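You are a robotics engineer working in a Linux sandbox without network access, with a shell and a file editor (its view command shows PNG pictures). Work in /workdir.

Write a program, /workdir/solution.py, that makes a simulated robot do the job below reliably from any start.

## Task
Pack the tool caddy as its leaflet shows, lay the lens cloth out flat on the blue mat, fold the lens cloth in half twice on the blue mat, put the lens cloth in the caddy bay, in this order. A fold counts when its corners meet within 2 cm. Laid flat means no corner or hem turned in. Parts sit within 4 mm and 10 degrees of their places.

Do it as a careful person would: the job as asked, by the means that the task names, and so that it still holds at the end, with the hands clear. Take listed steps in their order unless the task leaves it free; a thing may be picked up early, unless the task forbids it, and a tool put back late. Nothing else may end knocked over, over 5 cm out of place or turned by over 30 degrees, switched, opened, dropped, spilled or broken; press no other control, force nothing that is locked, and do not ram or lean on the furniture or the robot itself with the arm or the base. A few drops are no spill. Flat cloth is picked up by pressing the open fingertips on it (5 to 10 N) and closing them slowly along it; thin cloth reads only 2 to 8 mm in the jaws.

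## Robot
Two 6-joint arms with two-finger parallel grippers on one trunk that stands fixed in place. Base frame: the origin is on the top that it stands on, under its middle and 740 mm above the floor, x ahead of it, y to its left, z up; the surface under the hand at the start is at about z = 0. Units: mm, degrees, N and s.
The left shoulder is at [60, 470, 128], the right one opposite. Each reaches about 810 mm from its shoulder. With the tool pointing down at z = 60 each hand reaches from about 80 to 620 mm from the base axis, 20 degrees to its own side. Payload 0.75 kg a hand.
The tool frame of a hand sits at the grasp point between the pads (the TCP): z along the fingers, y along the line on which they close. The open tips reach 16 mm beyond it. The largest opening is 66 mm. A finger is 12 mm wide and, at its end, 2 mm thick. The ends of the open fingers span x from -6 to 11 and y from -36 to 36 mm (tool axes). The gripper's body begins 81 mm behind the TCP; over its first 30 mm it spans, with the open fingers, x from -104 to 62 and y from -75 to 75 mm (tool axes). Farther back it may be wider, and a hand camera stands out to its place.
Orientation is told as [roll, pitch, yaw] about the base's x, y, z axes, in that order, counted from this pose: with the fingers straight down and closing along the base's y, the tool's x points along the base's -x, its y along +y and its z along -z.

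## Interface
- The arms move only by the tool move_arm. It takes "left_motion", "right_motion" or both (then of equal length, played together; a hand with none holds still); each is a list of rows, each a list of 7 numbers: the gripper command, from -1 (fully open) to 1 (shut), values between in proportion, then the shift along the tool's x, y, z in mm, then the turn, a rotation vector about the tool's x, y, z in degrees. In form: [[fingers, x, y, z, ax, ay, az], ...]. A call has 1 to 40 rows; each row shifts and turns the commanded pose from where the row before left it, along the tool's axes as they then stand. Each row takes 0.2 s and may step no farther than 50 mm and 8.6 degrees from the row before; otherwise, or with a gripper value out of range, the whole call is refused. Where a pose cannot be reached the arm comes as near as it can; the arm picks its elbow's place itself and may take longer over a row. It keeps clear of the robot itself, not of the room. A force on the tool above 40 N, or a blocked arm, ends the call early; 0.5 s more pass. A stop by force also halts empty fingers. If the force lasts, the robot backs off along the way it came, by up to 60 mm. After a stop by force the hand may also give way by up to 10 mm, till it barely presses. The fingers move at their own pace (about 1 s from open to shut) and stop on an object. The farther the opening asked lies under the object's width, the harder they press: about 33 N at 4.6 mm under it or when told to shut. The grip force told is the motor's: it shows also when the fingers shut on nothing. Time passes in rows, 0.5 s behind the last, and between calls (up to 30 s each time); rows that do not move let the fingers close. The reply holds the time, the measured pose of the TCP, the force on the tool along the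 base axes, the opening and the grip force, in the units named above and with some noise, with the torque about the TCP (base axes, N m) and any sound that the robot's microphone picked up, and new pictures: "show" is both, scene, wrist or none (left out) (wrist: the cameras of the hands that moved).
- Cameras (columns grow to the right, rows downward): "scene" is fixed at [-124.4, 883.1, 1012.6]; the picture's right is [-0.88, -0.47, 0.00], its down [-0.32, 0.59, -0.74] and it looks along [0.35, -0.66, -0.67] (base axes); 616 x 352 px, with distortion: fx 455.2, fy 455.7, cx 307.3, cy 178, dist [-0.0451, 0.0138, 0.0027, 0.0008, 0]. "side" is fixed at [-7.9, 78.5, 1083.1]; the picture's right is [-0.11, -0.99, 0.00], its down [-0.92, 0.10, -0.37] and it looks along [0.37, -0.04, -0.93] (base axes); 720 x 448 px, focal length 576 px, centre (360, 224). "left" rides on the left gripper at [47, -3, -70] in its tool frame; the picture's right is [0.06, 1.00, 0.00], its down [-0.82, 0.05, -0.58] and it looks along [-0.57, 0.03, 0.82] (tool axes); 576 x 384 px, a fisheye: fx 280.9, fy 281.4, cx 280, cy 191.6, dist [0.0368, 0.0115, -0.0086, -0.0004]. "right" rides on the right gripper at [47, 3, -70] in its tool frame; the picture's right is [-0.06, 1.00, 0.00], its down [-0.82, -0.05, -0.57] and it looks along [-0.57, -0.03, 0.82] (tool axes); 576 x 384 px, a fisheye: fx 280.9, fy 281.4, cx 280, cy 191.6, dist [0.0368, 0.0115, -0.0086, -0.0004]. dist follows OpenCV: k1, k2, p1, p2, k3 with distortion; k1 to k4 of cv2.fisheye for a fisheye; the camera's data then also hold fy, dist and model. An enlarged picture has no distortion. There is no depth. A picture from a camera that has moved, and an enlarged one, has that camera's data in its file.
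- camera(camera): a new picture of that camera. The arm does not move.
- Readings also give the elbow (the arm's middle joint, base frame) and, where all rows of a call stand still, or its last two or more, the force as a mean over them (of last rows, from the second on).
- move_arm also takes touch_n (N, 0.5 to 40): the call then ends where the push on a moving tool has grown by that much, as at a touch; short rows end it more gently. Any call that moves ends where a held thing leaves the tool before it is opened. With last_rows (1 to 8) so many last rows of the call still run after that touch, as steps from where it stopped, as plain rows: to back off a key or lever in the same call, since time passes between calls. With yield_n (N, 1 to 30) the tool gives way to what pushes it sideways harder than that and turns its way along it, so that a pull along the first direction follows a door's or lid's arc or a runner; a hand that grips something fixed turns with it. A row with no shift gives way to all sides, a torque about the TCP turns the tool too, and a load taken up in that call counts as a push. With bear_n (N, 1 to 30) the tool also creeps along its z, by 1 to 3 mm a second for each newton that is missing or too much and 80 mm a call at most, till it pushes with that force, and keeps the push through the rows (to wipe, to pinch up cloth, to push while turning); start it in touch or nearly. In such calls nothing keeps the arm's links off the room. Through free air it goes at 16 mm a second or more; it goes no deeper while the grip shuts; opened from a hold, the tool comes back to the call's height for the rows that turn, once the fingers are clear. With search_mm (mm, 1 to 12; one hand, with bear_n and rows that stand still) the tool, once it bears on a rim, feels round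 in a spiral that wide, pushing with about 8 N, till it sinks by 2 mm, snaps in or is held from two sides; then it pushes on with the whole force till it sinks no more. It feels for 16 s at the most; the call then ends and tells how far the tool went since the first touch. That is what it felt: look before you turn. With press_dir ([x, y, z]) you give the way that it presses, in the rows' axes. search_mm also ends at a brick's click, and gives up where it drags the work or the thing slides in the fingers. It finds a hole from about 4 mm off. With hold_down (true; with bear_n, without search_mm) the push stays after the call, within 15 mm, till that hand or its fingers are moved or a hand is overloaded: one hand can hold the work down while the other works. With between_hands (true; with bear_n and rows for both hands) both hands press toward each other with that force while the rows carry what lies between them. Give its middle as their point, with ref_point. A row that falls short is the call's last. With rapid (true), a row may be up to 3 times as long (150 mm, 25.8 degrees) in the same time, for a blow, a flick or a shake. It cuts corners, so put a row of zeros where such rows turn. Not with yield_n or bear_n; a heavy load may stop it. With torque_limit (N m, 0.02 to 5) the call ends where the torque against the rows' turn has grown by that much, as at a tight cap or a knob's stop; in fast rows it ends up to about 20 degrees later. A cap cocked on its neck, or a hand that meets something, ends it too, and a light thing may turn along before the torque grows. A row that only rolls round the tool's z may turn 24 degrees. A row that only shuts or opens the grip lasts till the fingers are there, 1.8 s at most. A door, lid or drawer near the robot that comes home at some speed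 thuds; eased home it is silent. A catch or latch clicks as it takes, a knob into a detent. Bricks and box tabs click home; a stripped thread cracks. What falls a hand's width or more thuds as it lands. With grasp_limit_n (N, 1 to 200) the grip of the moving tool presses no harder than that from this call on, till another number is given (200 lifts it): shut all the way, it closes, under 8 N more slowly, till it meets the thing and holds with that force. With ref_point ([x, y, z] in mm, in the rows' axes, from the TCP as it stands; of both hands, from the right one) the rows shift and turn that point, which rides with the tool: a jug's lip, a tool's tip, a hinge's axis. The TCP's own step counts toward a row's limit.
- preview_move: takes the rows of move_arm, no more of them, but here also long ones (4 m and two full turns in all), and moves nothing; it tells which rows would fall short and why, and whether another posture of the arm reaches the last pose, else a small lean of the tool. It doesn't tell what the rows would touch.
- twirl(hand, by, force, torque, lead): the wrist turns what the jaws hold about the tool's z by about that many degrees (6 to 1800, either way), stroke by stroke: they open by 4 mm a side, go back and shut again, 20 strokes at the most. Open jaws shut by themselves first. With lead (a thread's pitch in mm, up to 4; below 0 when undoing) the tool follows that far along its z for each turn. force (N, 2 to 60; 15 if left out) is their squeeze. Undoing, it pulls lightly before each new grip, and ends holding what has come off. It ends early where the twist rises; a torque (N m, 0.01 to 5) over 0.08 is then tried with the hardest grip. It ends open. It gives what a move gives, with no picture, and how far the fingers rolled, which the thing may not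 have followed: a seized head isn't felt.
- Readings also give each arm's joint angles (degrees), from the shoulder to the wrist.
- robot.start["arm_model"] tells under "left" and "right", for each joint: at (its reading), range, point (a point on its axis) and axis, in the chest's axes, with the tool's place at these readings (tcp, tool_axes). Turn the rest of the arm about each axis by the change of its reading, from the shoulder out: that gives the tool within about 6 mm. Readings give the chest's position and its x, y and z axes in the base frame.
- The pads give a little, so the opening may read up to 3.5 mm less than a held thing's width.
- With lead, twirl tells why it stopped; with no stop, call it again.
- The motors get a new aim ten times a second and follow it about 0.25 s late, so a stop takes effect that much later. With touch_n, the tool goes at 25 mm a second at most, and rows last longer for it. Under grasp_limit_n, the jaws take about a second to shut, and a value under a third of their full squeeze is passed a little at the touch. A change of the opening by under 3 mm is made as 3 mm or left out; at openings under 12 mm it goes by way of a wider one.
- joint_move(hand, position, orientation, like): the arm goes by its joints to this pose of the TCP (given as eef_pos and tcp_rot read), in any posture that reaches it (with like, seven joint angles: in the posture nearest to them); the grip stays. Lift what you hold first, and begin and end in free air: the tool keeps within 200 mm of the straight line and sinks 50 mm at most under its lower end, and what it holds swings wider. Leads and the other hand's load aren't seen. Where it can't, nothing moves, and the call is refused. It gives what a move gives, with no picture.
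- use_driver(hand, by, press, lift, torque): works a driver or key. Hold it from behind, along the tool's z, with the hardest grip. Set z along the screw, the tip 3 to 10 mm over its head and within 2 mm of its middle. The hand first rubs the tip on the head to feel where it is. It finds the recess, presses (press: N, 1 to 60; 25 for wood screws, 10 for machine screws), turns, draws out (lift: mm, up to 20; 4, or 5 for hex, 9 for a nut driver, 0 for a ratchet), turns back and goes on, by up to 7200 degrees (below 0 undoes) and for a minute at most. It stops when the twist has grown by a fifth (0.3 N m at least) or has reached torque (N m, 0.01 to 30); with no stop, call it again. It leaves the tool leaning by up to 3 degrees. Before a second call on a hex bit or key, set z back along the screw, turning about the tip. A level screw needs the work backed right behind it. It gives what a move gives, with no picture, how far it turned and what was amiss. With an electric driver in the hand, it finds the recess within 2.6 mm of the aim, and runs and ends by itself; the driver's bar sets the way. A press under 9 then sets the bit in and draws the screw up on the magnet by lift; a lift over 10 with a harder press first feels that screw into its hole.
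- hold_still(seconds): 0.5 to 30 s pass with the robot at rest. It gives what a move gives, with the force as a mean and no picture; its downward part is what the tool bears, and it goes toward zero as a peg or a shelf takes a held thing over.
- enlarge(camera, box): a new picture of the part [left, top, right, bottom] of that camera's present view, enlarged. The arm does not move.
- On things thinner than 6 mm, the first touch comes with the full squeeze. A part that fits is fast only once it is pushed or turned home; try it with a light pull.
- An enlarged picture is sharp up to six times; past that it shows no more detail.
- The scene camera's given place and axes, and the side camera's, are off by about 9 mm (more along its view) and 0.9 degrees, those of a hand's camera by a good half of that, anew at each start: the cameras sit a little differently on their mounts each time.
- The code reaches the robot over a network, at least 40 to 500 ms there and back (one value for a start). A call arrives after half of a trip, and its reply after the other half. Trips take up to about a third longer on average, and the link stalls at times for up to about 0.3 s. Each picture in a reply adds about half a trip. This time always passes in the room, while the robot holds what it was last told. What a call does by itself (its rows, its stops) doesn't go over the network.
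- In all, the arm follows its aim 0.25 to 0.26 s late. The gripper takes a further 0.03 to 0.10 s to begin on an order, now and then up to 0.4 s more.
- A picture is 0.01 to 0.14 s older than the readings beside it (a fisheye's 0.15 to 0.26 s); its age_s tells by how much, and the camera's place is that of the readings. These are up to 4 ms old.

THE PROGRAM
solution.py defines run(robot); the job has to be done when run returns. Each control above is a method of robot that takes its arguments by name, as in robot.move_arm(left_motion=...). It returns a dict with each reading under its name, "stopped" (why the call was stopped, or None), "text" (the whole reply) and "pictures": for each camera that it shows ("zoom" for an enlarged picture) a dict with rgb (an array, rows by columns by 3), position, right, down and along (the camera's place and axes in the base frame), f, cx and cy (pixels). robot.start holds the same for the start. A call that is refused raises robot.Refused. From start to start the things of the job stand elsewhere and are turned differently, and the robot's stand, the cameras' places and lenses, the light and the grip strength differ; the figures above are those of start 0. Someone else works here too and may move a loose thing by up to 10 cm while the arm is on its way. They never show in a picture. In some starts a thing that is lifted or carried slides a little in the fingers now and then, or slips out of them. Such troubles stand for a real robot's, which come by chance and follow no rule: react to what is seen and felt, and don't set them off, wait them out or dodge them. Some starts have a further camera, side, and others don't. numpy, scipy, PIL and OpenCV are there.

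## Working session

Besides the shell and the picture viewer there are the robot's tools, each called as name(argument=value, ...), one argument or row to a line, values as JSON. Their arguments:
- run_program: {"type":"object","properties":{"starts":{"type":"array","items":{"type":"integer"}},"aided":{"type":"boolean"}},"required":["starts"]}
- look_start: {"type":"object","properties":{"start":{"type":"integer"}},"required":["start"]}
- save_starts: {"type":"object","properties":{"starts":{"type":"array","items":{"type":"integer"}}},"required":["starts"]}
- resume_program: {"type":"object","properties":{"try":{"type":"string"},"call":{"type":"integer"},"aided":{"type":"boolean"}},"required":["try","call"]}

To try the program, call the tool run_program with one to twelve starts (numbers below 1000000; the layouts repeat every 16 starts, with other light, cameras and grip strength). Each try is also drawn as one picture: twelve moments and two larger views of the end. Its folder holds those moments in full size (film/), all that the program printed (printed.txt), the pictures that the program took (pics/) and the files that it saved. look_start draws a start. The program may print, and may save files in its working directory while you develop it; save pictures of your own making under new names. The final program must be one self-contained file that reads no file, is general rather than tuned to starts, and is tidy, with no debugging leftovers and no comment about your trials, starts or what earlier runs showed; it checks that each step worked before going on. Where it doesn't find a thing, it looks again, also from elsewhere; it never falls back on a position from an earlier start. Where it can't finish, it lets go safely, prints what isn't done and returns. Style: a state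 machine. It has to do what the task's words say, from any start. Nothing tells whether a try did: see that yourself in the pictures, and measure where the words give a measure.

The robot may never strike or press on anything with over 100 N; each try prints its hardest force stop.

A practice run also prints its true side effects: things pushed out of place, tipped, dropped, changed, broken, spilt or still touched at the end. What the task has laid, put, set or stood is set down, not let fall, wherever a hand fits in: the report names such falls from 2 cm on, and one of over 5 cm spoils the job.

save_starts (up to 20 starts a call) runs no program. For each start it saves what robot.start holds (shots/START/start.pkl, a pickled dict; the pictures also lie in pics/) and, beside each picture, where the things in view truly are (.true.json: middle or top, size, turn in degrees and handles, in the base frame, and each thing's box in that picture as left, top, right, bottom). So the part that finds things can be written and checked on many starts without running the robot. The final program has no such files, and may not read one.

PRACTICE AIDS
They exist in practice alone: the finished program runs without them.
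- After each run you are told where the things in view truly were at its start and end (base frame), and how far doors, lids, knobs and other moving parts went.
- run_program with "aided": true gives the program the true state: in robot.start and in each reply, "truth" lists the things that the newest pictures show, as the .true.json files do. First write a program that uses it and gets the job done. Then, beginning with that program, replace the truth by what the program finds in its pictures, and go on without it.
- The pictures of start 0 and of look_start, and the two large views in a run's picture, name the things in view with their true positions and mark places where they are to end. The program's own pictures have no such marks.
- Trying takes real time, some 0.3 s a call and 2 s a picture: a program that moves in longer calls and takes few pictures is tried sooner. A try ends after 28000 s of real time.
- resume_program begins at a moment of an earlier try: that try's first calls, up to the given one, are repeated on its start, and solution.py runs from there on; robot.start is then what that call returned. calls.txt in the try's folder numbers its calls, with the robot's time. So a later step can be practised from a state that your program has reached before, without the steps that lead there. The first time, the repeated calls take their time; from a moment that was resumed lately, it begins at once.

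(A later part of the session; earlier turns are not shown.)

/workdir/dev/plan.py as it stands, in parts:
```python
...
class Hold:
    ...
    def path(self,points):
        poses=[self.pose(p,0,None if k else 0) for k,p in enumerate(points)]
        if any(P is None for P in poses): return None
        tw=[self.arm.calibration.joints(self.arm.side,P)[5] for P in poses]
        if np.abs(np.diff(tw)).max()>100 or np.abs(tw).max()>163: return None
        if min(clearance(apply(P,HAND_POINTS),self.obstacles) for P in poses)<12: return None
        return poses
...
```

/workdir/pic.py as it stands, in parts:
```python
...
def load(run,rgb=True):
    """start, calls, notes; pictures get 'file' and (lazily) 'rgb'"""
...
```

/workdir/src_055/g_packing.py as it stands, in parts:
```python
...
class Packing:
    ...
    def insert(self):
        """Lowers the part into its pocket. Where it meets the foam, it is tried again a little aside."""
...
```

```bash
cd /workdir; cat src/g_packing.py
```

```text
# ---------------------------------------------------------------- packing

# The leaflet's steps 2 to 4, each as (kind of part, pocket).
LEAFLET_STEPS = (
    (("black spool", "black spool"), ("red spool", "red spool"), ("tip cleaner", "tip cleaner"),
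     ("solder spool", "solder spool")),
    (("flux bottle", "flux bottle"), ("battery", "right battery"), ("battery", "left battery"),
     ("multimeter", "multimeter")),
    (("tip pack", "tip pack"), ("solder pump", "solder pump")),
)
POCKET_DEPTH = FOAM_TOP - POCKET_FLOOR
PADS = frame((3.4, 0, 8))


@dataclass(eq=False)
class Part:
    shape: Shape
    pocket: str
    pose: np.ndarray = None     # None while it is not known where the part is
    score: float = 0.0
    packed: bool = False

    @property
    def body(self):
        return self.shape.hull.placed(self.pose)

    def forget(self):
        self.pose, self.score = None, 0.0

    def seats(self):
        """The poses in the caddy's axes in which the part sits as the leaflet shows."""
        return [upright(*POCKETS[self.pocket].middle, yaw - 90, POCKET_FLOOR)
                for yaw in np.arange(0, 360, self.shape.period or 20)]


@dataclass
class Grasp:
    in_hand: np.ndarray         # the part's pose in the tool's axes
    width: float
    opening: float = 0.0        # of the fingers as they come down
    seat: np.ndarray = None
    edges: tuple = ()           # as the hand's camera saw them when the fingers had shut

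    def tool(self, pose):
        return pose @ inverse(self.in_hand)

    @property
    def shortfall(self):
        """How far above the pocket's floor the part still is when the fingertips reach the foam."""
        corners = grid((TIP_FAR[0], TIP_NEAR[0]), (0,), (TIP[2],))
        return max(0.0, POCKET_DEPTH + 0.8 - apply(inverse(self.in_hand), corners)[:, 2].min())

    def play(self, *spread):
        """Covariance in the part's axes, from its freedom between the pads in the tool's axes."""
        moves = np.array([step_between(self.in_hand, PADS @ step(0.01 * axis) @ inverse(PADS) @ self.in_hand) / 0.01
                          for axis in np.diag(spread)])
        return moves.T @ moves


def grasps(shape, lean):
    """The ways of holding a part from above with the fingers leaning so."""
    for yaw in np.arange(0, 360, 90 if shape.period else 15):
        width = shape.size[1 if yaw % 180 == 0 else 0]
        if width < WIDEST - 10:
            point = about_z(yaw) @ (7 * np.sin(np.radians(lean)), 0, shape.grip_height)
            yield Grasp(inverse(fingers_at(point, yaw, lean)), width)


class Packing:
    """The states that put the parts into their pockets, one after the other, with the right hand."""

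    SURVEY = (((150, -250), 70, -25), ((310, -350), 25, -20), ((330, -540), -15, -20), ((520, -540), -10, -10),
              ((660, -470), 0, 0), ((500, -360), 15, -10), ((560, -330), 40, -10), ((620, -600), -30, 0),
              ((640, -420), -40, 5), ((420, -450), -60, -15), ((420, -260), 80, -15), ((230, -330), -20, -20),
              ((90, -200), 110, -20), ((220, -600), -60, -25))
    SURE, LIKELY = 0.75, 0.6
    TAPS = np.vstack([np.zeros(3), ring(1.4, 0, 5), ring(2.6, 0, 8)])

    def __init__(self, place, then):
        self.place, self.arm, self.then = place, place.right, then
        self.parts = [Part(SHAPES[kind], pocket) for parts in LEAFLET_STEPS for kind, pocket in parts]
        self.part = self.grasp = None
        self.proud = 0.0
        self.bias = np.eye(4)
        self.spurned = []           # tool poses that did not get a part picked up
        self.cleared = []           # places on the table from which parts were taken
        self.tries = Counter()

    # ------------------------------------------------------------ what is where

    @property
    def loose(self):
        return [part for part in self.parts if not part.packed]

    @property
    def filled(self):
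        return [part.pocket for part in self.parts if part.packed]

    def bodies(self, but=None):
        return [part.body for part in self.parts if part.pose is not None and part is not but]

    @property
    def fixed(self):
        return self.place.furniture + [CADDY.placed(self.place.caddy)]

    def confirm(self, picture, part):
        """Checks a loose part against a picture, and forgets its place if it is plainly not there."""
        search = Search(picture, part.shape, self.fixed + self.bodies(part))
        if search.marks(part.pose)[1] < 0.75:
            return False
        found = search.fit(levelled(part.pose), ON_TABLE, reaches=(8, 5, 3, 2, 2))
        if found.score < self.SURE:
            found = max(found, search.near(levelled(part.pose)), key=lambda sighting: sighting.score)
        score = found.score if found.in_view > 0.4 else 0.0     # else the fit has slid onto another part
        if score > self.LIKELY:
            part.pose, part.score = found.pose, max(part.score, score)
        elif score < 0.35 or part is self.part:
            part.forget()
        return score > self.LIKELY

    def discover(self, picture):
        """Looks in a picture for the parts whose place is not sure."""
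        low, high = (-40, self.place.right_edge), (770, self.place.right_edge + 570)
        known_twins = {part.shape: [twin.body for twin in self.loose if twin.shape is part.shape and twin.score > self.SURE]
                       for part in self.loose if part.score < self.SURE}
        sightings = [(found, shape) for shape, twins in known_twins.items()
                     for found in Search(picture, shape, self.fixed + twins).anywhere(low, high)
                     if found.score > self.LIKELY and found.in_view > 0.7]
        for found, shape in sorted(sightings, key=lambda entry: -entry[0].score):
            middle = apply(found.pose, [shape.middle])
            rivals = [part for part in self.loose if part.pose is not None and part.body.distance(middle)[0] < 6]
            part = min((part for part in self.loose if part.shape is shape), key=lambda part: (part not in rivals, part.score))
            if all(other.score < found.score for other in rivals + [part]):
                for other in rivals:
                    other.forget()
                part.pose, part.score = found.pose, found.score

    def observe(self, picture):
        """Brings the loose parts up to date. Tells whether the one in work was seen in its place."""
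        seen = [part for part in self.loose if part.pose is not None and self.confirm(picture, part)]
        self.discover(picture)
        return self.part in seen

    def see_caddy(self, picture, pose):
        """Fits the caddy, with the part in work at a pose, and notes how far off the tool was reckoned."""
        solids = self.bodies(self.part) + [self.part.shape.hull.placed(pose)]
        fit = self.place.locator.caddy(picture, self.filled, solids, least=25)
        self.bias = picture.tool @ inverse(self.arm.pose)
        for part in self.parts:
            if part.packed:
                part.pose = self.place.caddy @ part.seats()[0]
        return fit

    def see_held(self, picture):
        """Measures how far the part has slid in the fingers. Tells whether it is still held, and upright."""
        grasp = self.grasp
        expected = picture.tool @ grasp.in_hand
        self.see_caddy(picture, expected)
        expected = picture.tool @ grasp.in_hand
        swing = 3.0 if self.part.shape.size[0] > WIDEST else 0.5
        spread = grasp.play(0.7, 0.2, 0.5, 0.2, swing, 0.3) + np.diag([0, 0, 8.0, 0, 0, 0]) ** 2
        fits = [fit_edges(picture, lambda eye: grasp.edges, expected, spread, raised(expected, -slide),
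                          (8, 6, 4, 3, 3), Search(picture, self.part.shape).masked) for slide in (0, 3, 6, 9, 13, 18)]
        fit = max(fits, key=lambda fit: fit.share - 0.04 * np.sqrt(abs(fit.change[2])))
        if fit.share > 0.7 and (fit.change[2] < -1.0 or abs(fit.change[2]) > 2.5 or tilt_of(step(fit.change)) > 2.5):
            grasp.in_hand = inverse(picture.tool) @ fit.pose
        return self.holds and fit.share > 0.6

    def see_swung(self, picture):
        """Finds a part that has turned between the pads."""
        grasp, search = self.grasp, Search(picture, self.part.shape)
        poses = [picture.tool @ PADS @ frame(rotation=about_y(angle)) @ frame((0, 0, slide)) @ inverse(PADS) @ grasp.in_hand
                 for angle in span(48, 12) for slide in (0, 5, 10, 15)]
        fits = [search.fit(pose, grasp.play(2.0, 0.3, 3.0, 0.3, 6.0, 0.5), reaches=(10, 6, 4, 3)) for pose in poses]
        pivot = apply(inverse(grasp.in_hand), PADS[:3, 3])
        best = max(fits, key=lambda found: found.score - apart(apply(found.pose, pivot), apply(picture.tool, PADS[:3, 3])) / 120)
        grasp.in_hand = inverse(picture.tool) @ best.pose

    @property
    def holds(self):
        return -5 < self.arm.opening - self.grasp.width < 3

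    # ------------------------------------------------------------ planning

    def room_for(self, tool, opening, fixed, bodies):
        return min(hand_gap(raised(tool, height), opening, fixed, bodies) for height in (0, 25))

    def best_opening(self, tool, width, fixed, bodies):
        """Cost and width of the opening that best passes between the part and its neighbours."""
        best = (np.inf, width + 16.0)
        for spare in (8, 6, 4):
            if crowding(spare) < best[0]:
                gap = self.room_for(tool, width + 2 * spare, fixed, bodies)
                best = min(best, (crowding(spare) + crowding(gap), width + 2.0 * spare))
        return best

    def best_seat(self, grasp, twist):
        """Cost and pose of the easiest way to seat the part with a grasp."""
        fixed, bodies = self.place.furniture, self.bodies(self.part)
        best = (np.inf, None)
        for seat in self.part.seats():
            tool = raised(grasp.tool(self.place.caddy @ seat), grasp.shortfall)
            if self.arm.at_ease(tool) and self.arm.reaches(raised(tool, 70)) and abs(self.arm.twist(tool)) < 160:
                gap = self.room_for(tool, grasp.width + 7, fixed, bodies)
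                cost = crowding(gap + 2) + 0.01 * abs(self.arm.twist(tool)) + 0.01 * abs(self.arm.twist(tool) - twist)
                best = min(best, (cost, seat), key=lambda entry: entry[0])
        return best

    def plan(self):
        """The easiest grasp that picks the part up where it is and also seats it."""
        fixed, bodies = self.fixed, self.bodies(self.part)
        best = (np.inf, None)
        for lean in sorted(span(36, 6), key=abs):
            picks = []
            for grasp in grasps(self.part.shape, lean):
                tool = grasp.tool(self.part.pose)
                twist = self.arm.twist(tool)
                cost = abs(lean) / 5 + 0.005 * abs(twist) + 0.02 * min(abs(twist - self.arm.joints[5]), 60)
                cost += max(0.0, 15 - self.arm.foot_gap(tool, grasp.width + 16)) / 2
                cost += 5 * sum(np.linalg.norm(step_between(tool, other)) < 28 for other in self.spurned)
                if cost < best[0] and self.arm.at_ease(tool) and abs(twist) < 160:
                    tightness, grasp.opening = self.best_opening(tool, grasp.width, fixed, bodies)
                    picks.append((cost + tightness, grasp, twist))
            for cost, grasp, twist in sorted(picks, key=lambda entry: entry[0])[:4]:
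                if cost < best[0]:
                    seating, grasp.seat = self.best_seat(grasp, twist)
                    best = min(best, (cost + seating, grasp), key=lambda entry: entry[0])
        return best[1] or self.fetching_grasp()

    def fetching_grasp(self):
        """A grasp that cannot seat the part, but with which it can be stood in a better place."""
        for lean in sorted(span(54, 6), key=abs):
            for grasp in grasps(self.part.shape, lean):
                tool = grasp.tool(self.part.pose)
                if self.arm.at_ease(tool) and abs(self.arm.twist(tool)) < 160 and apply(tool, HAND_POINTS)[:, 2].min() > 6:
                    tightness, grasp.opening = self.best_opening(tool, grasp.width, self.fixed, self.bodies(self.part))
                    if tightness < np.inf:
                        return grasp
        return None

    def viewpoint(self):
        """Tool pose a little behind and above the grasp, clear of the part's neighbours."""
        shape, tool = self.part.shape, self.grasp.tool(self.part.pose)
        tops = [body.corners[:, 2].max() + 12 for body in self.bodies() if body.distance(tool[None, :3, 3])[0] < 80]
        height = max(shape.size[2] + 30, *tops) - shape.grip_height
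        poses = (self.arm.eased(moved(tool, height * UP + tool[:3, 0] * (1, 1, 0) * back))
                 for back in (8 + shape.size[0] / 6, 0))
        return max(poses, key=lambda pose: min(10, hand_gap(pose, WIDEST, self.place.furniture)))

    def carrying_path(self, goal):
        """A low way to above the goal that rises over whatever the hand or the part, even if it slid, might touch."""
        arm, in_hand, fixed, bodies = self.arm, self.grasp.in_hand, self.fixed, self.bodies(self.part)

        def clear(tool):
            points = apply(tool @ in_hand, self.part.shape.hull.points)
            return (clearance(points, fixed) > 13 and clearance(points - 8 * UP, bodies) > 13
                    and hand_gap(tool, self.grasp.width, fixed, bodies) > 10)

        def rises(route):
            return np.array([next((rise for rise in range(0, 70, 10) if clear(arm.eased(raised(tool, rise)))), 70)
                             for tool in route])

        ends = [raised(end, 45 - (end @ in_hand)[2, 3]) for end in (arm.pose, goal)]
        best = None
        for route in arm.routes(*ends, 26):
            route = ends[:1] + route
            needed = rises(route)
            if best is None or needed.max() < best[0].max() - 20:
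                best = needed, route
            if best[0].max() < 50:
                break
        needed, route = best
        steps_away = np.abs(np.subtract.outer(*[np.arange(len(route))] * 2))
        heights = (needed - 15 * np.maximum(0, steps_away - 1)).max(1)
        route = [arm.eased(raised(tool, height)) for tool, height in zip(route, heights)]
        return arm.through([raised(arm.pose, 12), route[0], route[0]], 15) + route[1:]

    def over_pocket(self, height):
        """Tool pose that holds the part in line with its pocket, that high above the floor."""
        return inverse(self.bias) @ self.grasp.tool(raised(self.aim, height))

    @property
    def aim(self):
        """Where the part is meant to come down."""
        ahead = self.part.shape.taper * min(4, 1 + 2 * self.tries[self.part.pocket, "regrip"])
        return self.place.caddy @ self.grasp.seat @ frame((ahead, 0, 0))

    @property
    def hover(self):
        return POCKET_DEPTH + 4 + (self.grasp.shortfall > 3)

    @property
    def offset(self):
        """The held part's place with regard to its aim."""
        return (self.bias @ self.arm.pose @ self.grasp.in_hand - self.aim)[:3, 3]

    # ------------------------------------------------------------ states

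    def survey(self):
        self.attempt("survey", 8, "a part for the caddy cannot be found")
        self.part = None
        self.arm.set_opening(WIDEST)
        for (x, y), yaw, ahead in self.SURVEY:
            self.observe(self.place.view(self.arm, gaze((x, y, 0), 330, yaw, ahead)))
            if all(part.score > self.SURE for part in self.loose):
                break
        return self.choose if all(part.pose is not None for part in self.loose) else self.survey

    def start_afresh(self):
        for part in self.loose:
            part.forget()
        return self.survey

    def choose(self):
        if not self.loose:
            return self.then
        if any(part.pose is None for part in self.loose):
            return self.survey
        self.part = self.loose[0]
        self.attempt(self.part.pocket, 8, f"the {self.part.pocket} could not be packed")
        self.grasp = self.plan()
        if self.grasp is None:
            raise Failed(f"there is no way to pick up the {self.part.pocket}")
        return self.approach

    def approach(self):
        """Looks at the part from close above."""
        tool = self.grasp.tool(self.part.pose)
        self.arm.set_opening(max(self.grasp.opening, 50))
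        self.place.travel(self.arm, self.viewpoint(), look=True)
        if not self.observe(self.place.look(self.arm)) or any(part.pose is None for part in self.loose):
            return self.choose if self.tries[self.part.pocket] % 3 else self.start_afresh
        self.grasp = self.plan()
        if self.grasp is None or np.linalg.norm(step_between(tool, self.grasp.tool(self.part.pose))) > 25:
            return self.choose
        return self.take

    def take(self):
        """Brings the fingers down round the part, checks that it is between them, and shuts them."""
        place, arm, part, grasp = self.place, self.arm, self.part, self.grasp
        tool = grasp.tool(part.pose)
        arm.set_opening(grasp.opening)
        over = arm.eased(raised(tool, part.shape.size[2] - part.shape.grip_height + 12))
        if not place.move(arm, arm.eased(raised(tool, arm.pose[2, 3] - tool[2, 3])), over, over, tool, pace=12, look=True):
            return self.back_off
        found = Search(place.look(arm), part.shape).fit(part.pose, ON_TABLE / 4, reaches=(14, 10, 6, 4, 3, 3))
        if found.score < 0.5:
            return self.back_off
        part.pose = found.pose
        place.settle(arm, grasp.tool(part.pose), across=1.5, along=1.5, angle=2.0, tries=2)
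        grasp.in_hand = inverse(arm.pose) @ part.pose
        grasp.in_hand[1, 3] = 0
        place.grip([arm], 0, look=True)
        self.cleared.append(part.pose[:2, 3])
        crosswise = sum(part.shape.size[:2]) - grasp.width
        if part.shape.period and abs(arm.opening + 1 - crosswise) < 1.8:
            part.pose = part.pose @ upright(0, 0, 90)
            return self.back_off
        return self.feel if self.holds else self.back_off

    def feel(self):
        """Measures how the part sits between the shut fingers."""
        grasp, picture = self.grasp, self.place.look(self.arm)
        search = Search(picture, self.part.shape)
        found = search.fit(picture.tool @ grasp.in_hand, grasp.play(1.5, 0.8, 1.0, 0.6, 1.0, 1.2),
                           reaches=(12, 8, 6, 4, 3, 3))
        if found.score > 0.5:
            grasp.in_hand = inverse(picture.tool) @ found.pose
        grasp.edges = search.trace(picture.tool @ grasp.in_hand)
        if grasp.seat is None:
            self.cleared.append(self.cleared[-1] + 90 * unit(self.arm.shoulder[:2] - self.cleared[-1]))
            return self.set_down
        return self.carry

    def back_off(self):
        """Opens the fingers and lifts them clear."""
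        self.spurned.append(self.grasp.tool(self.part.pose))
        self.place.grip([self.arm], self.grasp.opening, 1)
        self.place.move(self.arm, self.arm.eased(raised(self.arm.pose, 70)), pace=15)
        return self.choose

    def carry(self):
        place, arm = self.place, self.arm
        self.bias = np.eye(4)
        goal = self.over_pocket(0)
        place.follow({arm: self.carrying_path(moved(goal, -20 * goal[:3, 0]))}, look=True)
        return self.align if self.holds and self.see_held(place.look(arm)) else self.set_down

    def set_down(self):
        """Stands a part that cannot be seated as it is held on the table again, to take it anew."""
        place, arm, part, grasp = self.place, self.arm, self.part, self.grasp
        if not self.holds:
            return self.release
        place.move(arm, arm.eased(raised(arm.pose, max(0.0, 57 - (arm.pose @ grasp.in_hand)[2, 3]))), pace=12, look=True)
        self.see_swung(place.look(arm))
        fixed, bodies, opening = self.fixed, self.bodies(part), grasp.width + 12

        def cost(pose):
            tool = grasp.tool(pose)
            if not arm.at_ease(tool) or abs(arm.twist(tool)) > 160 or apply(tool, HAND_POINTS)[:, 2].min() < 0:
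                return np.inf
            gaps = self.room_for(tool, opening, fixed, bodies), clearance(part.shape.hull.placed(pose).points, fixed + bodies)
            return crowding(min(gaps) / 3) + abs(apart(pose[:3, 3], arm.shoulder) - 380) / 50 + abs(arm.twist(tool)) / 60

        pose = min((upright(*spot, yaw) for spot in self.cleared for yaw in range(0, 360, 30)), key=cost)
        tool = grasp.tool(pose)
        place.follow({arm: self.carrying_path(tool)})
        place.move(arm, raised(tool, 14), pace=12)
        place.move(arm, raised(tool, -10), pace=4, free=False, touch_n=7)
        place.grip([arm], opening)
        place.move(arm, arm.eased(raised(tool, 80)), pace=12)
        part.pose = pose
        return self.choose

    def align(self):
        """Holds the part just over its pocket."""
        place, arm = self.place, self.arm
        self.attempt((self.part.pocket, "align"), 6, f"the {self.part.pocket} does not go into its pocket")
        place.move(arm, self.over_pocket(max(self.hover, self.offset[2])), self.over_pocket(self.hover),
                   pace=10, look=True)
        for _ in range(3):
            if not self.holds or not self.see_held(place.look(arm)):
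                return self.set_down
            far_off = np.hypot(*self.offset[:2]) > 2
            place.settle(arm, self.over_pocket(self.hover), across=0.5, along=1.5, angle=0.5, tries=3)
            if not far_off:
                break
        return self.insert

    def insert(self):
        """Lowers the part into its pocket. Where it meets the foam, it is tried again a little aside."""
        place, arm = self.place, self.arm
        entry = POCKET_DEPTH - np.clip(8 / arm.stiffness, 3.5, 5.5)
        place.move(arm, self.over_pocket(entry), pace=3, free=False)
        for aside in self.TAPS:
            if not self.holds:
                return self.release
            if self.offset[2] < POCKET_DEPTH - 2:
                return self.sink
            over = moved(self.over_pocket(self.hover), aside)
            place.move(arm, raised(arm.pose, self.hover - self.offset[2]), over, over, over,
                       moved(self.over_pocket(entry), aside), pace=3, free=False)
            if not aside.any() and self.has_slid():
                break
        return self.withdraw

    def has_slid(self):
        before = self.grasp.in_hand
        self.see_held(self.place.look(self.arm))
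        return self.grasp.in_hand is not before

    def sink(self):
        """Lowers the part until it stands on the pocket's floor, or the fingertips reach the foam."""
        place, arm, grasp = self.place, self.arm, self.grasp
        unguided = self.aim[:3, 0] * bool(self.part.shape.taper)
        for beyond in (-0.5, 2.0):
            shift = (grasp.shortfall - beyond - self.offset[2]) * UP - (self.offset @ unguided) * unguided
            place.move(arm, moved(arm.pose, shift), pace=3, free=False)
            if not self.holds or self.offset[2] < grasp.shortfall + 2.3:
                return self.release
        self.has_slid()
        allowed = 2.3 if self.tries[self.part.pocket, "align"] < 2 else 5.0
        return self.release if self.offset[2] < grasp.shortfall + allowed else self.withdraw

    def withdraw(self):
        self.place.move(self.arm, raised(self.arm.pose, self.hover + 3 - self.offset[2]), pace=4, free=False)
        return self.align

    def release(self):
        """Lets the part go, and looks from above whether it is in its pocket."""
        place, arm, part, grasp = self.place, self.arm, self.part, self.grasp
        felt_home, arrived = self.holds and self.offset[2] < 2.3, np.hypot(*self.offset[:2]) < 15
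        place.grip([arm], grasp.width + 7, 2)
        clear = raised(arm.pose, part.shape.size[2] - part.shape.grip_height + 15)
        place.move(arm, arm.eased(clear), pace=12, free=False)
        arm.set_opening(WIDEST)
        over = self.over_pocket(0)
        back = moved(over, over[:3, 0] * (1, 1, 0) * 30)
        place.move(arm, arm.eased(raised(clear, max(0, 115 - clear[2, 3]))), arm.eased(raised(back, 135 - back[2, 3])),
                   look=True)
        picture = place.look(arm)
        place.calibration.loosen("caddy", (1.0, 1.0, 0.3))
        self.see_caddy(picture, place.caddy @ grasp.seat)
        part.pose = place.caddy @ grasp.seat
        like_foam = part.shape.colour == "dark"
        if not arrived or not (felt_home and like_foam or Search(picture, part.shape, self.bodies(part)).seated(part.pose)):
            return self.lost
        part.packed = felt_home
        return self.choose if felt_home else self.press_home

    def press_home(self):
        """Feels with the fingertips how high the part's top is, and rubs it home if it stands proud."""
        place, arm, part, grasp = self.place, self.arm, self.part, self.grasp
        width = max(8.0, grasp.width - 14)
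        arm.set_opening(width)
        tool = grasp.tool(part.pose)
        tips = apply(tool, np.array([TIP_NEAR, TIP_FAR] * 2) * (1, 0, 1) + grid((0,), (-width / 2, width / 2), (0, 0)))
        top = POCKET_FLOOR + part.shape.top(apply(inverse(part.pose), tips))
        touch = inverse(self.bias) @ raised(tool, top - tips[:, 2].min())
        press = raised(touch, -np.clip(5 / arm.stiffness, 1.5, 4.0))
        place.move(arm, raised(touch, arm.pose[2, 3] - touch[2, 3]), raised(touch, 12), pace=15)
        place.move(arm, raised(press, 1), pace=3, free=False)
        for x, y in ((5, 0), (9, 0), (0, 0), (-5, 0), (0, 2.5), (0, -2.5), (5, 0), (0, 0)):
            if arm.pose[2, 3] - touch[2, 3] > 2.0:
                place.move(arm, moved(press, part.pose[:3, :3] @ (x, y, 0)), pace=2.5, free=False)
        self.proud = arm.pose[2, 3] - touch[2, 3]
        part.packed = self.proud < 3.0
        place.move(arm, raised(touch, 25), pace=10, free=False)
        return self.choose if part.packed else self.regrip

    def regrip(self):
        """Takes a part that stands proud in its pocket out again."""
        place, arm, grasp = self.place, self.arm, self.grasp
        tool = self.over_pocket(max(grasp.shortfall, min(self.proud, POCKET_DEPTH)))
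        self.tries[self.part.pocket, "regrip"] += 1
        place.grip([arm], grasp.width + 8, 1)
        place.move(arm, raised(tool, 15), tool, pace=6, free=False)
        place.grip([arm], 0)
        if not self.holds:
            return self.release
        grasp.in_hand = inverse(self.bias @ arm.pose) @ raised(self.part.pose, self.proud)
        place.move(arm, raised(arm.pose, 25), pace=6, free=False, look=True)
        return self.feel

    def lost(self):
        self.part.forget()
        return self.choose

    def attempt(self, what, most, complaint):
        self.tries[what] += 1
        if self.tries[what] > most:
            raise Failed(complaint)


def crowding(gap):
    """Cost of passing something that closely."""
    return np.inf if gap < 0.5 else 0.3 * max(0.0, 8 - gap) ** 2
```

```bash
cd /workdir; grep -v why runs/055_start134/say.txt | head -40; echo; grep -v why runs/055_start137/say.txt | grep -n -i -E "meter|align|insert|withdraw|sink|FAIL" | head -60
```

```text
[28]     seen False 0.00 0.00 0.00 0.00 0.00 0.00 0.00 0.94 0.00 0.00
[29]     seen False 0.00 0.93 0.00 0.87 0.00 0.87 0.00 0.94 0.00 0.90
[30]     seen False 0.00 0.93 0.00 0.87 0.83 0.87 0.00 0.94 0.63 0.90
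[31]     seen False 0.86 0.93 0.90 0.87 0.89 0.87 0.79 0.94 0.92 0.90
[31] survey None  t=125 cpu=4.5
[31] choose black spool at [ 716.8 -494.8   -0.2] yaw -0 lean 30 open 48 t=125 cpu=0.6
[32]     seen False 0.00 0.93 0.90 0.87 0.89 0.87 0.79 0.94 0.92 0.90
[32] approach black spool  t=131 cpu=0.2
[32] choose black spool  t=131 cpu=0.0
[33]     seen False 0.00 0.93 0.90 0.87 0.89 0.87 0.79 0.94 0.92 0.90
[34]     seen False 0.00 0.93 0.90 0.87 0.89 0.87 0.79 0.94 0.92 0.90
[35]     seen False 0.00 0.93 0.90 0.88 0.89 0.87 0.79 0.94 0.92 0.90
[36]     seen False 0.77 0.93 0.90 0.88 0.89 0.87 0.90 0.94 0.93 0.90
[36] survey None  t=148 cpu=1.1
[36] FAILED there is no way to pick up the black spool
[38] >> find
[41]   overview area 0.446 in view 0.98 | true 209,-489,1 218,-602,1 457,-569,1 445,-492,1 open 0.42 top 40
[41] << find  t=169 cpu=0.8
[41] >> fetch
[41]   plan 0 [('r', 1, 0)]
[43]     lead r 256,-513,47 o43.7 F-3,0,0 | 209,-489,1 218,-602,1 457,-569,1 445,-492,1 open 0.42 top 40
[52]   overview area 0.609 in view 0.74 | true 106,-159,1 23,-331,3 241,-430,4 242,-343,28 open 0.54 top 37
[52] << fetch  t=212 cpu=1.7
[52] >> lift
[52]   plan 0 [('l', 1, 28)]
[52]   plan None False
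[52]   plan None False
[52]   plan None False
[52]   plan None False
[52]   plan None False
[52]   plan 0 [('r', -1, -20)]
[54]     lead r 193,-352,48 o0.0 F1,0,1 | 106,-159,1 23,-331,3 241,-430,4 242,-343,28 open 0.54 top 37
[57]     nudge 191,-354,1 -40,-22,0 tip 153,-373,49 | 108,-160,1 21,-327,2 201,-443,2 238,-347,31 open 0.55 top 32
[57] << lift  t=234 cpu=3.5
[57] >> look_again
[62]   overview area 0.606 in view 0.72 | true 108,-160,1 21,-327,2 201,-443,2 238,-347,31 open 0.55 top 32
[62] << look_again  t=256 cpu=1.4
[62] >> lift
[62]   plan 0 [('l', 1, 28)]
[62]   plan None False

23:[46] align black spool off [ 0.3 -0.6 15.8] F [ 2.3  1.2 -0.5] t=159 cpu=0.2
24:[47] insert black spool off [-0.7 -1.   9. ] F [0.82 0.34 2.19] t=161 cpu=0.0
25:[48] sink black spool off [-1.  -1.   1.4] F [0.13 0.66 2.22] t=163 cpu=0.0
40:[60] align red spool off [ 0.4 -0.1 15.7] F [ 2.   0.  -0.3] t=194 cpu=0.1
41:[61] insert red spool off [-1.6  0.7  6.2] F [0.62 0.9  1.97] t=196 cpu=0.0
42:[62] sink red spool off [-1.3  0.6  0.9] F [1.65 0.77 2.31] t=198 cpu=0.0
60:[75] align tip cleaner off [ 0.6  0.3 16. ] F [ 0.3 -0.7 -1.5] t=232 cpu=0.1
61:[76] insert tip cleaner off [-0.5 -0.9  5.8] F [1.14 0.96 2.19] t=234 cpu=0.0
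62:[77] sink tip cleaner off [-0.7 -1.2  0.5] F [0.83 1.1  2.1 ] t=236 cpu=0.0
77:[86] align solder spool off [ 0.2 -0.3 17.1] F [-2.8 -3.7 -2.4] t=260 cpu=0.1
78:[87] insert solder spool off [0.5 0.3 6. ] F [1.46 1.17 0.89] t=262 cpu=0.0
79:[88] sink solder spool off [0.7 0.6 0.1] F [0.6  0.53 6.1 ] t=264 cpu=0.0
94:[100] align flux bottle off [-0.7  0.6 15.6] F [-0.5 -0.4 -0.7] t=296 cpu=0.1
95:[101] insert flux bottle off [0.4 0.9 8.3] F [0.13 0.47 2.3 ] t=298 cpu=0.0
96:[102] sink flux bottle off [0.5 0.6 1.5] F [ 0.83 -0.62  2.74] t=300 cpu=0.0
114:[116] align right battery off [-0.1 -0.3 15.2] F [1.1 1.8 0.2] t=334 cpu=0.2
115:[117] insert right battery off [-0.7 -1.1  8.3] F [-0.08  0.21  2.11] t=336 cpu=0.0
116:[118] sink right battery off [-0.4 -1.1  1.1] F [-0.16  1.1   2.35] t=338 cpu=0.0
131:[132] align left battery off [-0.   0.4 14.2] F [ 0.3  0.1 -1.5] t=379 cpu=0.1
132:[133] insert left battery off [0.5 0.7 6. ] F [0.44 0.51 2.61] t=381 cpu=0.0
133:[134] sink left battery off [ 0.9  1.6 -0.8] F [ 0.15 -3.02  7.74] t=382 cpu=0.0
136:[137] choose multimeter at [ 214.7 -337.5    0.2] yaw 97 lean 0 open 66 t=389 cpu=0.0
138:[138] approach multimeter at [ 215.3 -337.8    0.9] yaw 97 lean 0 open 66 t=398 cpu=0.1
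140:[140] take multimeter  t=403 cpu=0.1
141:[140] feel multimeter  t=403 cpu=0.0
144:[141] carry multimeter  t=409 cpu=0.3
148:[146] align multimeter off [-0.7 -0.  15.6] F [-1.  -1.3 -1.9] t=419 cpu=0.1
151:[153] insert multimeter off [0.9 1.3 8.7] F [-0.79 -0.73  9.38] t=437 cpu=0.1
154:[156] sink multimeter off [0.7 5.9 6. ] F [-2.21 -3.76 19.43] t=442 cpu=0.1
155:[157] withdraw multimeter  t=445 cpu=0.0
162:[167] align multimeter off [-0.4  0.6 15.8] F [-0.2 -0.6 -0.6] t=461 cpu=0.2
163:[168] insert multimeter off [0.6 0.9 9.1] F [0.73 0.75 8.86] t=463 cpu=0.0
166:[171] sink multimeter off [0.7 1.7 5.5] F [-2.41 -2.95 20.61] t=468 cpu=0.1
167:[172] withdraw multimeter  t=471 cpu=0.0
171:[176] align multimeter off [ 0.4 -0.2 17. ] F [-2.2 -4.8 -2.2] t=477 cpu=0.1
172:[177] insert multimeter off [-0.3 -0.8  5.7] F [0.56 1.26 6.47] t=480 cpu=0.0
175:[180] sink multimeter off [ 0.4 -0.2  5.2] F [-0.28 -0.71 20.14] t=484 cpu=0.1
176:[181] withdraw multimeter  t=487 cpu=0.0
180:[183] align multimeter off [ 0.2  0.3 14.5] F [-0.6  1.1 -1.4] t=491 cpu=0.1
181:[184] insert multimeter off [ 0.2 -0.5  6.6] F [0.16 0.97 1.45] t=493 cpu=0.0
184:[187] sink multimeter off [ 0.7 -0.1  5.2] F [-2.68 -2.28 20.57] t=498 cpu=0.1
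185:[188] withdraw multimeter  t=500 cpu=0.0
189:[193] align multimeter off [ 0.1 -0.7 15.7] F [-1.4 -2.2 -2.8] t=509 cpu=0.1
190:[194] insert multimeter off [0.4 0.1 5.9] F [0.48 1.13 4.59] t=511 cpu=0.0
193:[197] sink multimeter off [0.8 0.8 5.3] F [-2.56 -2.79 19.21] t=516 cpu=0.1
194:[198] withdraw multimeter  t=518 cpu=0.0
197:[199] align multimeter off [ 0.4  0.6 14.2] F [-1.8 -0.6 -1.4] t=520 cpu=0.1
199:[206] set_down multimeter  t=538 cpu=1.0
200:[206] choose multimeter at [ 393.6 -367.2    0. ] yaw 30 lean 0 open 66 t=538 cpu=0.0
202:[207] approach multimeter at [ 393.2 -367.3    0.6] yaw 30 lean 0 open 66 t=541 cpu=0.1
204:[209] take multimeter  t=547 cpu=0.1
205:[209] feel multimeter  t=547 cpu=0.0
208:[210] carry multimeter  t=552 cpu=0.2
209:[210] FAILED the multimeter does not go into its pocket
```

```bash
cd /workdir; cat dev/log.py | head -60; cat src/k_main.py src/f_workplace.py
```

```text
import pickle, time, base64, traceback
LOG={}
def say(*a):
    if 'f' not in LOG: LOG['f']=open('say.txt','w')
    print('[%d]'%len(LOG['robot'].calls),*a,file=LOG['f'],flush=True)
class Logged:
    def __init__(self, robot):
        self._robot=robot; self.start=robot.start; self.Refused=robot.Refused; self.calls=[]; self.notes=[]
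    def __getattr__(self, name):
        def call(**kw):
            r=getattr(self._robot,name)(**kw)
            slim=dict(r); slim['pictures']={k:{**v,'rgb':int(v['rgb'].sum())} for k,v in r.get('pictures',{}).items()}
            self.calls.append((name,kw,slim))
            if r.get('stopped') or 'out of reach' in r['text']: say('  call',name,'stopped:',(r['stopped'] or 'OUT OF REACH')[:90])
            return r
        return call
    def note(self,*a): self.notes.append((len(self.calls),)+a)
    def save(self):
        pickle.dump((dict(self.start),self.calls,self.notes),open('log.pkl','wb'))
def snapshot(body):
    return dict(room=(body.right_edge,), cal=body.calibration.__dict__, arms={a.side:(a.aim,a.grip,a.friction.__dict__) for a in (body.left,body.right)})
def restore(robot,snap):
    body=Workplace.__new__(Workplace); body.robot=robot; body.reply=robot.start
    body.calibration=Calibration.__new__(Calibration); body.calibration.__dict__.update(snap['cal'])
    body.left,body.right=(Arm(robot,body.calibration,s) for s in ('left','right'))
    for a in (body.left,body.right):
        a.aim,a.grip,f=snap['arms'][a.side]; a.friction.__dict__.update(f); a.lost=False
    body.locator=Locator(body.calibration)
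    body.backdrop=[s.placed(body.caddy) for s in (LEAFLET,WALL)]; body.right_edge=body.caddy[1,3]-470
    return body
def snap(body,tag=''):
    body.robot.note('snap',pickle.dumps(snapshot(body))); pass
def begin(robot):
    if 'SNAPS' in globals(): return restore(robot,pickle.loads(base64.b64decode(SNAPS[min(SNAPS,key=lambda t:abs(t-robot.start['time_s']))])))
    w=Workplace(robot); w.get_ready(); snap(w); return w
def shot(w,box=None,cam='side'):
    r=w.robot.enlarge(camera=cam,box=box) if box else w.robot.camera(camera=cam)
    c=truth(r,'lens cloth')
    if c: print(' [%d]'%len(w.robot.calls),' '.join('%d,%d,%d'%tuple(p) for p in c[0]['own_corners']),c[0]['lies_open'],int(c[0]['top_z']))
    return c[0] if c else None
def truth(reply,name):
    return [t for t in (reply.get('truth') or []) if t['name']==name]
def run(robot):
    np.set_printoptions(suppress=True,precision=2,linewidth=200)
    robot=LOG['robot']=Logged(robot)
    try: trial(robot)
    except Exception: say(traceback.format_exc()); print(traceback.format_exc()[-300:])
    finally: robot.save()


# ---------------------------------------------------------------- the job

def let_go(place):
    """Opens the hands where they are, and lifts them clear."""
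    for arm in (place.left, place.right):
        if arm.opening < WIDEST - 4:
            place.grip([arm], min(WIDEST, arm.opening + 14))
        place.move(arm, arm.eased(raised(arm.pose, max(0.0, 150 - arm.pose[2, 3]))), pace=12)


def run(robot):
    place = Workplace(robot)
    packing = Packing(place, then=lambda: cloth.find)
    cloth = Cloth(place, packing)
    try:
        place.get_ready()
        state = packing.survey
        while state:
            state = state()
    except (Failed, robot.Refused) as trouble:
        let_go(place)
        print(f"Not done: {trouble}.")
    else:
        print("The caddy is packed, and the folded cloth lies in its bay.")


# ---------------------------------------------------------------- getting ready

# The leaflet's stand and the wall, in the axes of the caddy, which stands in front of them.
WALL = block((382, 500), (-900, 1200), (0, 900), 500)
LEAFLET = Solid(np.vstack([grid((196, 390), (-192, 235), (0,)), grid((348, 390), (-192, 235), (258,))]), 500)
ARM_FOOT = [Solid(np.vstack([ring(radius, 0, 16), ring(radius, height, 16)]), 500)
            for radius, height in ((106, 12), (72, 230))]
CADDY = block(*zip(-CADDY_HALF, CADDY_HALF), (0, RIM_TOP), 500)
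ROUND_BAY = [block(xs, ys, (0, RIM_TOP), 500) for xs, ys in (((-178, 7), (-106, 106)), ((173, 178), (-106, 106)),
                                                             ((7, 173), (101, 106)), ((7, 173), (-106, -101)))]


class Workplace(Body):
    """The robot at its table: it finds caddy and mat there, and calibrates its arms by them."""

    TRAVEL = 130.0          # the tool passes over everything on the table at this height
    CADDY_VIEWS = ((260, 100, -10, 10), (260, -20, -10, -10), (260, 60, 5, -15), (220, 140, -25, 0),
                   (220, -60, -20, 0), (200, 10, -25, 15))
    MAT_VIEWS = ((380, -40, -20, 0), (330, -100, -15, 10), (330, 20, -15, -10), (300, -60, 0, -15),
                 (300, -140, -25, 0))

    def __init__(self, robot):
        super().__init__(robot)
        self.locator = Locator(self.calibration)
        self.backdrop, self.right_edge = [], None

    @property
    def caddy(self):
        return self.calibration.place("caddy")

    @property
    def mat(self):
        return self.calibration.place("mat")

    @property
    def furniture(self):
        """The backdrop and the feet of the arms."""
        return self.backdrop + [solid.placed(frame(arm.shoulder * (1, 1, 0)))
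                                for arm in (self.left, self.right) for solid in ARM_FOOT]

    def travel(self, arm, pose, look=False, pace=40.0, height=TRAVEL):
        """Swings the hand to a pose, over the things on the table."""
        ends = [raised(end, max(0.0, height - end[2, 3])) for end in (arm.pose, pose)]
        swing = max(arm.routes(*ends, pace),
                    key=lambda route: min(25, *(clearance(apply(tool, HAND_POINTS), self.backdrop) for tool in route)))
        path = arm.line(arm.pose, ends[0], pace / 2) + swing
        return self.follow({arm: path + arm.line(ends[1], pose, pace / 2)}, look)

    def park(self, arm):
        self.travel(arm, hand_pose(arm.shoulder * (1, 0.92, 0) + (240, 0, 210), 0))

    def make_room(self, arm, point):
        """Takes the other hand out of the way of one that is to work at a point."""
        other = self.left if arm is self.right else self.right
        if abs(other.tip[1] - point[1]) < 300:
            self.travel(other, hand_pose((260, point[1] + np.sign(other.shoulder[1]) * 340, 190), 0))

    def view(self, arm, pose):
        self.travel(arm, pose, look=True, height=min(self.TRAVEL, max(pose[2, 3], arm.pose[2, 3])))
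        return self.look(arm)

    def views(self, arm, poses):
        """Pictures from those of the poses that the arm reaches."""
        return (self.view(arm, pose) for pose in poses if arm.reaches(pose))

    def calibrate_right(self):
        arm = self.right
        sweep = [gaze((330, y, 20), 400, yaw, -15) for y, yaw in ((-140, 50), (-20, 70), (-330, 15), (-140, 100))]
        if not any(self.locator.find_caddy(picture) for picture in self.views(arm, sweep)):
            raise Failed("the caddy was not found")
        pockets = apply(self.caddy, (-85, 0, 20))
        fits = [self.locator.caddy(picture)
                for picture in self.views(arm, [gaze(pockets, *view) for view in self.CADDY_VIEWS])]
        sweep = [gaze((370, y, 0), 420, yaw, -5) for y, yaw in ((140, 70), (200, 90), (40, 50))]
        if not any(self.locator.find_mat(picture) for picture in self.views(arm, sweep)):
            raise Failed("the mat was not found")
        for picture in self.views(arm, [gaze(self.mat[:3, 3], 330, 50, -10)]):
            self.locator.mat(picture)
        if sum(map(bool, fits)) < 3 or not self.find_fingers(arm):
            raise Failed("the right arm could not be calibrated")

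    def calibrate_left(self):
        poses = [gaze(self.mat[:3, 3], *view) for view in self.MAT_VIEWS]
        fits = [self.locator.mat(picture) for picture in self.views(self.left, poses)]
        if sum(map(bool, fits)) < 3 or not self.find_fingers(self.left):
            raise Failed("the left arm could not be calibrated")

    def find_fingers(self, arm):
        """Looks at the fingers against the mat."""
        bearing = heading(self.mat[:3, 3] - arm.shoulder)
        spot = self.mat[:3, 3] - about_z(bearing) @ (60, 0, 0)
        poses = [gaze(spot, 200, bearing, ahead, slant=34) for ahead in range(0, 31, 5)]
        pose = next(filter(arm.reaches, poses), poses[-1])
        fits = []
        for width in (24, WIDEST):
            arm.set_opening(width)
            self.travel(arm, pose, height=pose[2, 3])
            self.wait(arm, 4, look=True)
            fits.append(self.locator.fingers(self.look(arm)))
        return any(fits)

    def get_ready(self):
        self.park(self.left)
        self.calibrate_right()
        self.backdrop = [solid.placed(self.caddy) for solid in (LEAFLET, WALL)]
        self.right_edge = self.caddy[1, 3] - 470
        self.park(self.right)
        self.calibrate_left()
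        self.park(self.left)
```

```bash
cd /workdir; cat > tmp/q.py <<'E'
import sys; sys.path.insert(0,'.')
import pic, numpy as np
for run,rng,name in (('055_start134',range(26,40),'spool'),):
    calls=pic.load(run)[1]
    for i in rng:
        n,kw,r=calls[i]
        t=[(x['name'],np.round(x.get('middle',x.get('top')),0)) for x in (r.get('truth') or []) if 'black' in x['name']]
        print(i+1,n,np.round(r['right_eef_pos']),np.round(r['right_tcp_rot']),r.get('stopped'),t)
E
python3 tmp/q.py; grep -n "stopped" runs/055_start134/say.txt; cat m.py; python3 m.py 3 1500 055_start134:31:r 055_start134:32:r 055_start134:36:r
```

```text
27 move_arm [ 293. -434.  211.] [-2.  1.  1.] None []
28 move_arm [ 124. -334.  234.] [-3. 26. 70.] None []
29 move_arm [ 215. -399.  225.] [-2. 21. 26.] None []
30 move_arm [ 222. -518.  225.] [ -2.  21. -14.] None []
31 move_arm [ 378. -516.  202.] [-2. 12. -9.] None []
32 move_arm [ 697. -491.   72.] [ -3. -28.   3.] None []
33 move_arm [ 124. -333.  237.] [-2. 26. 70.] None []
34 move_arm [ 214. -398.  225.] [-2. 21. 26.] None []
35 move_arm [ 223. -517.  225.] [ -2.  21. -14.] None []
36 move_arm [ 373. -520.  205.] [-2. 11. -9.] None []
37 move_arm [ 373. -520.  206.] [-2. 11. -9.] None []
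38 move_arm [ 294. -439.  209.] [-2.  1.  1.] None []
39 move_arm [ 224. -516.  224.] [ -2.  22. -14.] None []
40 move_arm [ 324. -537.  324.] [ -3.  26. -90.] None []
95:[71]   call move_arm stopped: stopped in row 3 (right hand): the held thing left the tool; the commanded pose is now the
106:[81]   call move_arm stopped: stopped in row 13 (right hand): the arm was blocked (hand on the other arm); the commanded
108:[82]   call move_arm stopped: stopped in row 4 (right hand): the force on the tool passed its limit at 46 N (the reading
110:[83]   call move_arm stopped: stopped in row 4 (right hand): the force on the tool passed its limit at 40 N (the reading
112:[84]   call move_arm stopped: stopped in row 4 (right hand): the force on the tool passed its limit at 40 N (the reading
117:[88]   call move_arm stopped: stopped in row 4 (left hand): the held thing left the tool; the commanded pose is now the 
152:[131]   call move_arm stopped: stopped in row 4 (right hand): the held thing left the tool; the commanded pose is now the
181:[166]   call move_arm stopped: stopped in row 4 (right hand): the held thing left the tool; the commanded pose is now the
"""m.py cols width run:call[:cam] ... -> tmp/a.png"""
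import sys,pic
L={}; ims=[]; lab=[]
for a in sys.argv[3:]:
    run,n,*cam=a.split(':')
    if run not in L: L[run]=pic.load(run)
    for c,p in L[run][1][int(n)-1][2]['pictures'].items():
        if not cam or c.startswith(cam[0]): ims.append(pic.rgb(p)); lab.append(a.replace('_start','/'))
pic.sheet(ims,'tmp/a.png',int(sys.argv[1]),int(sys.argv[2]),lab)
```

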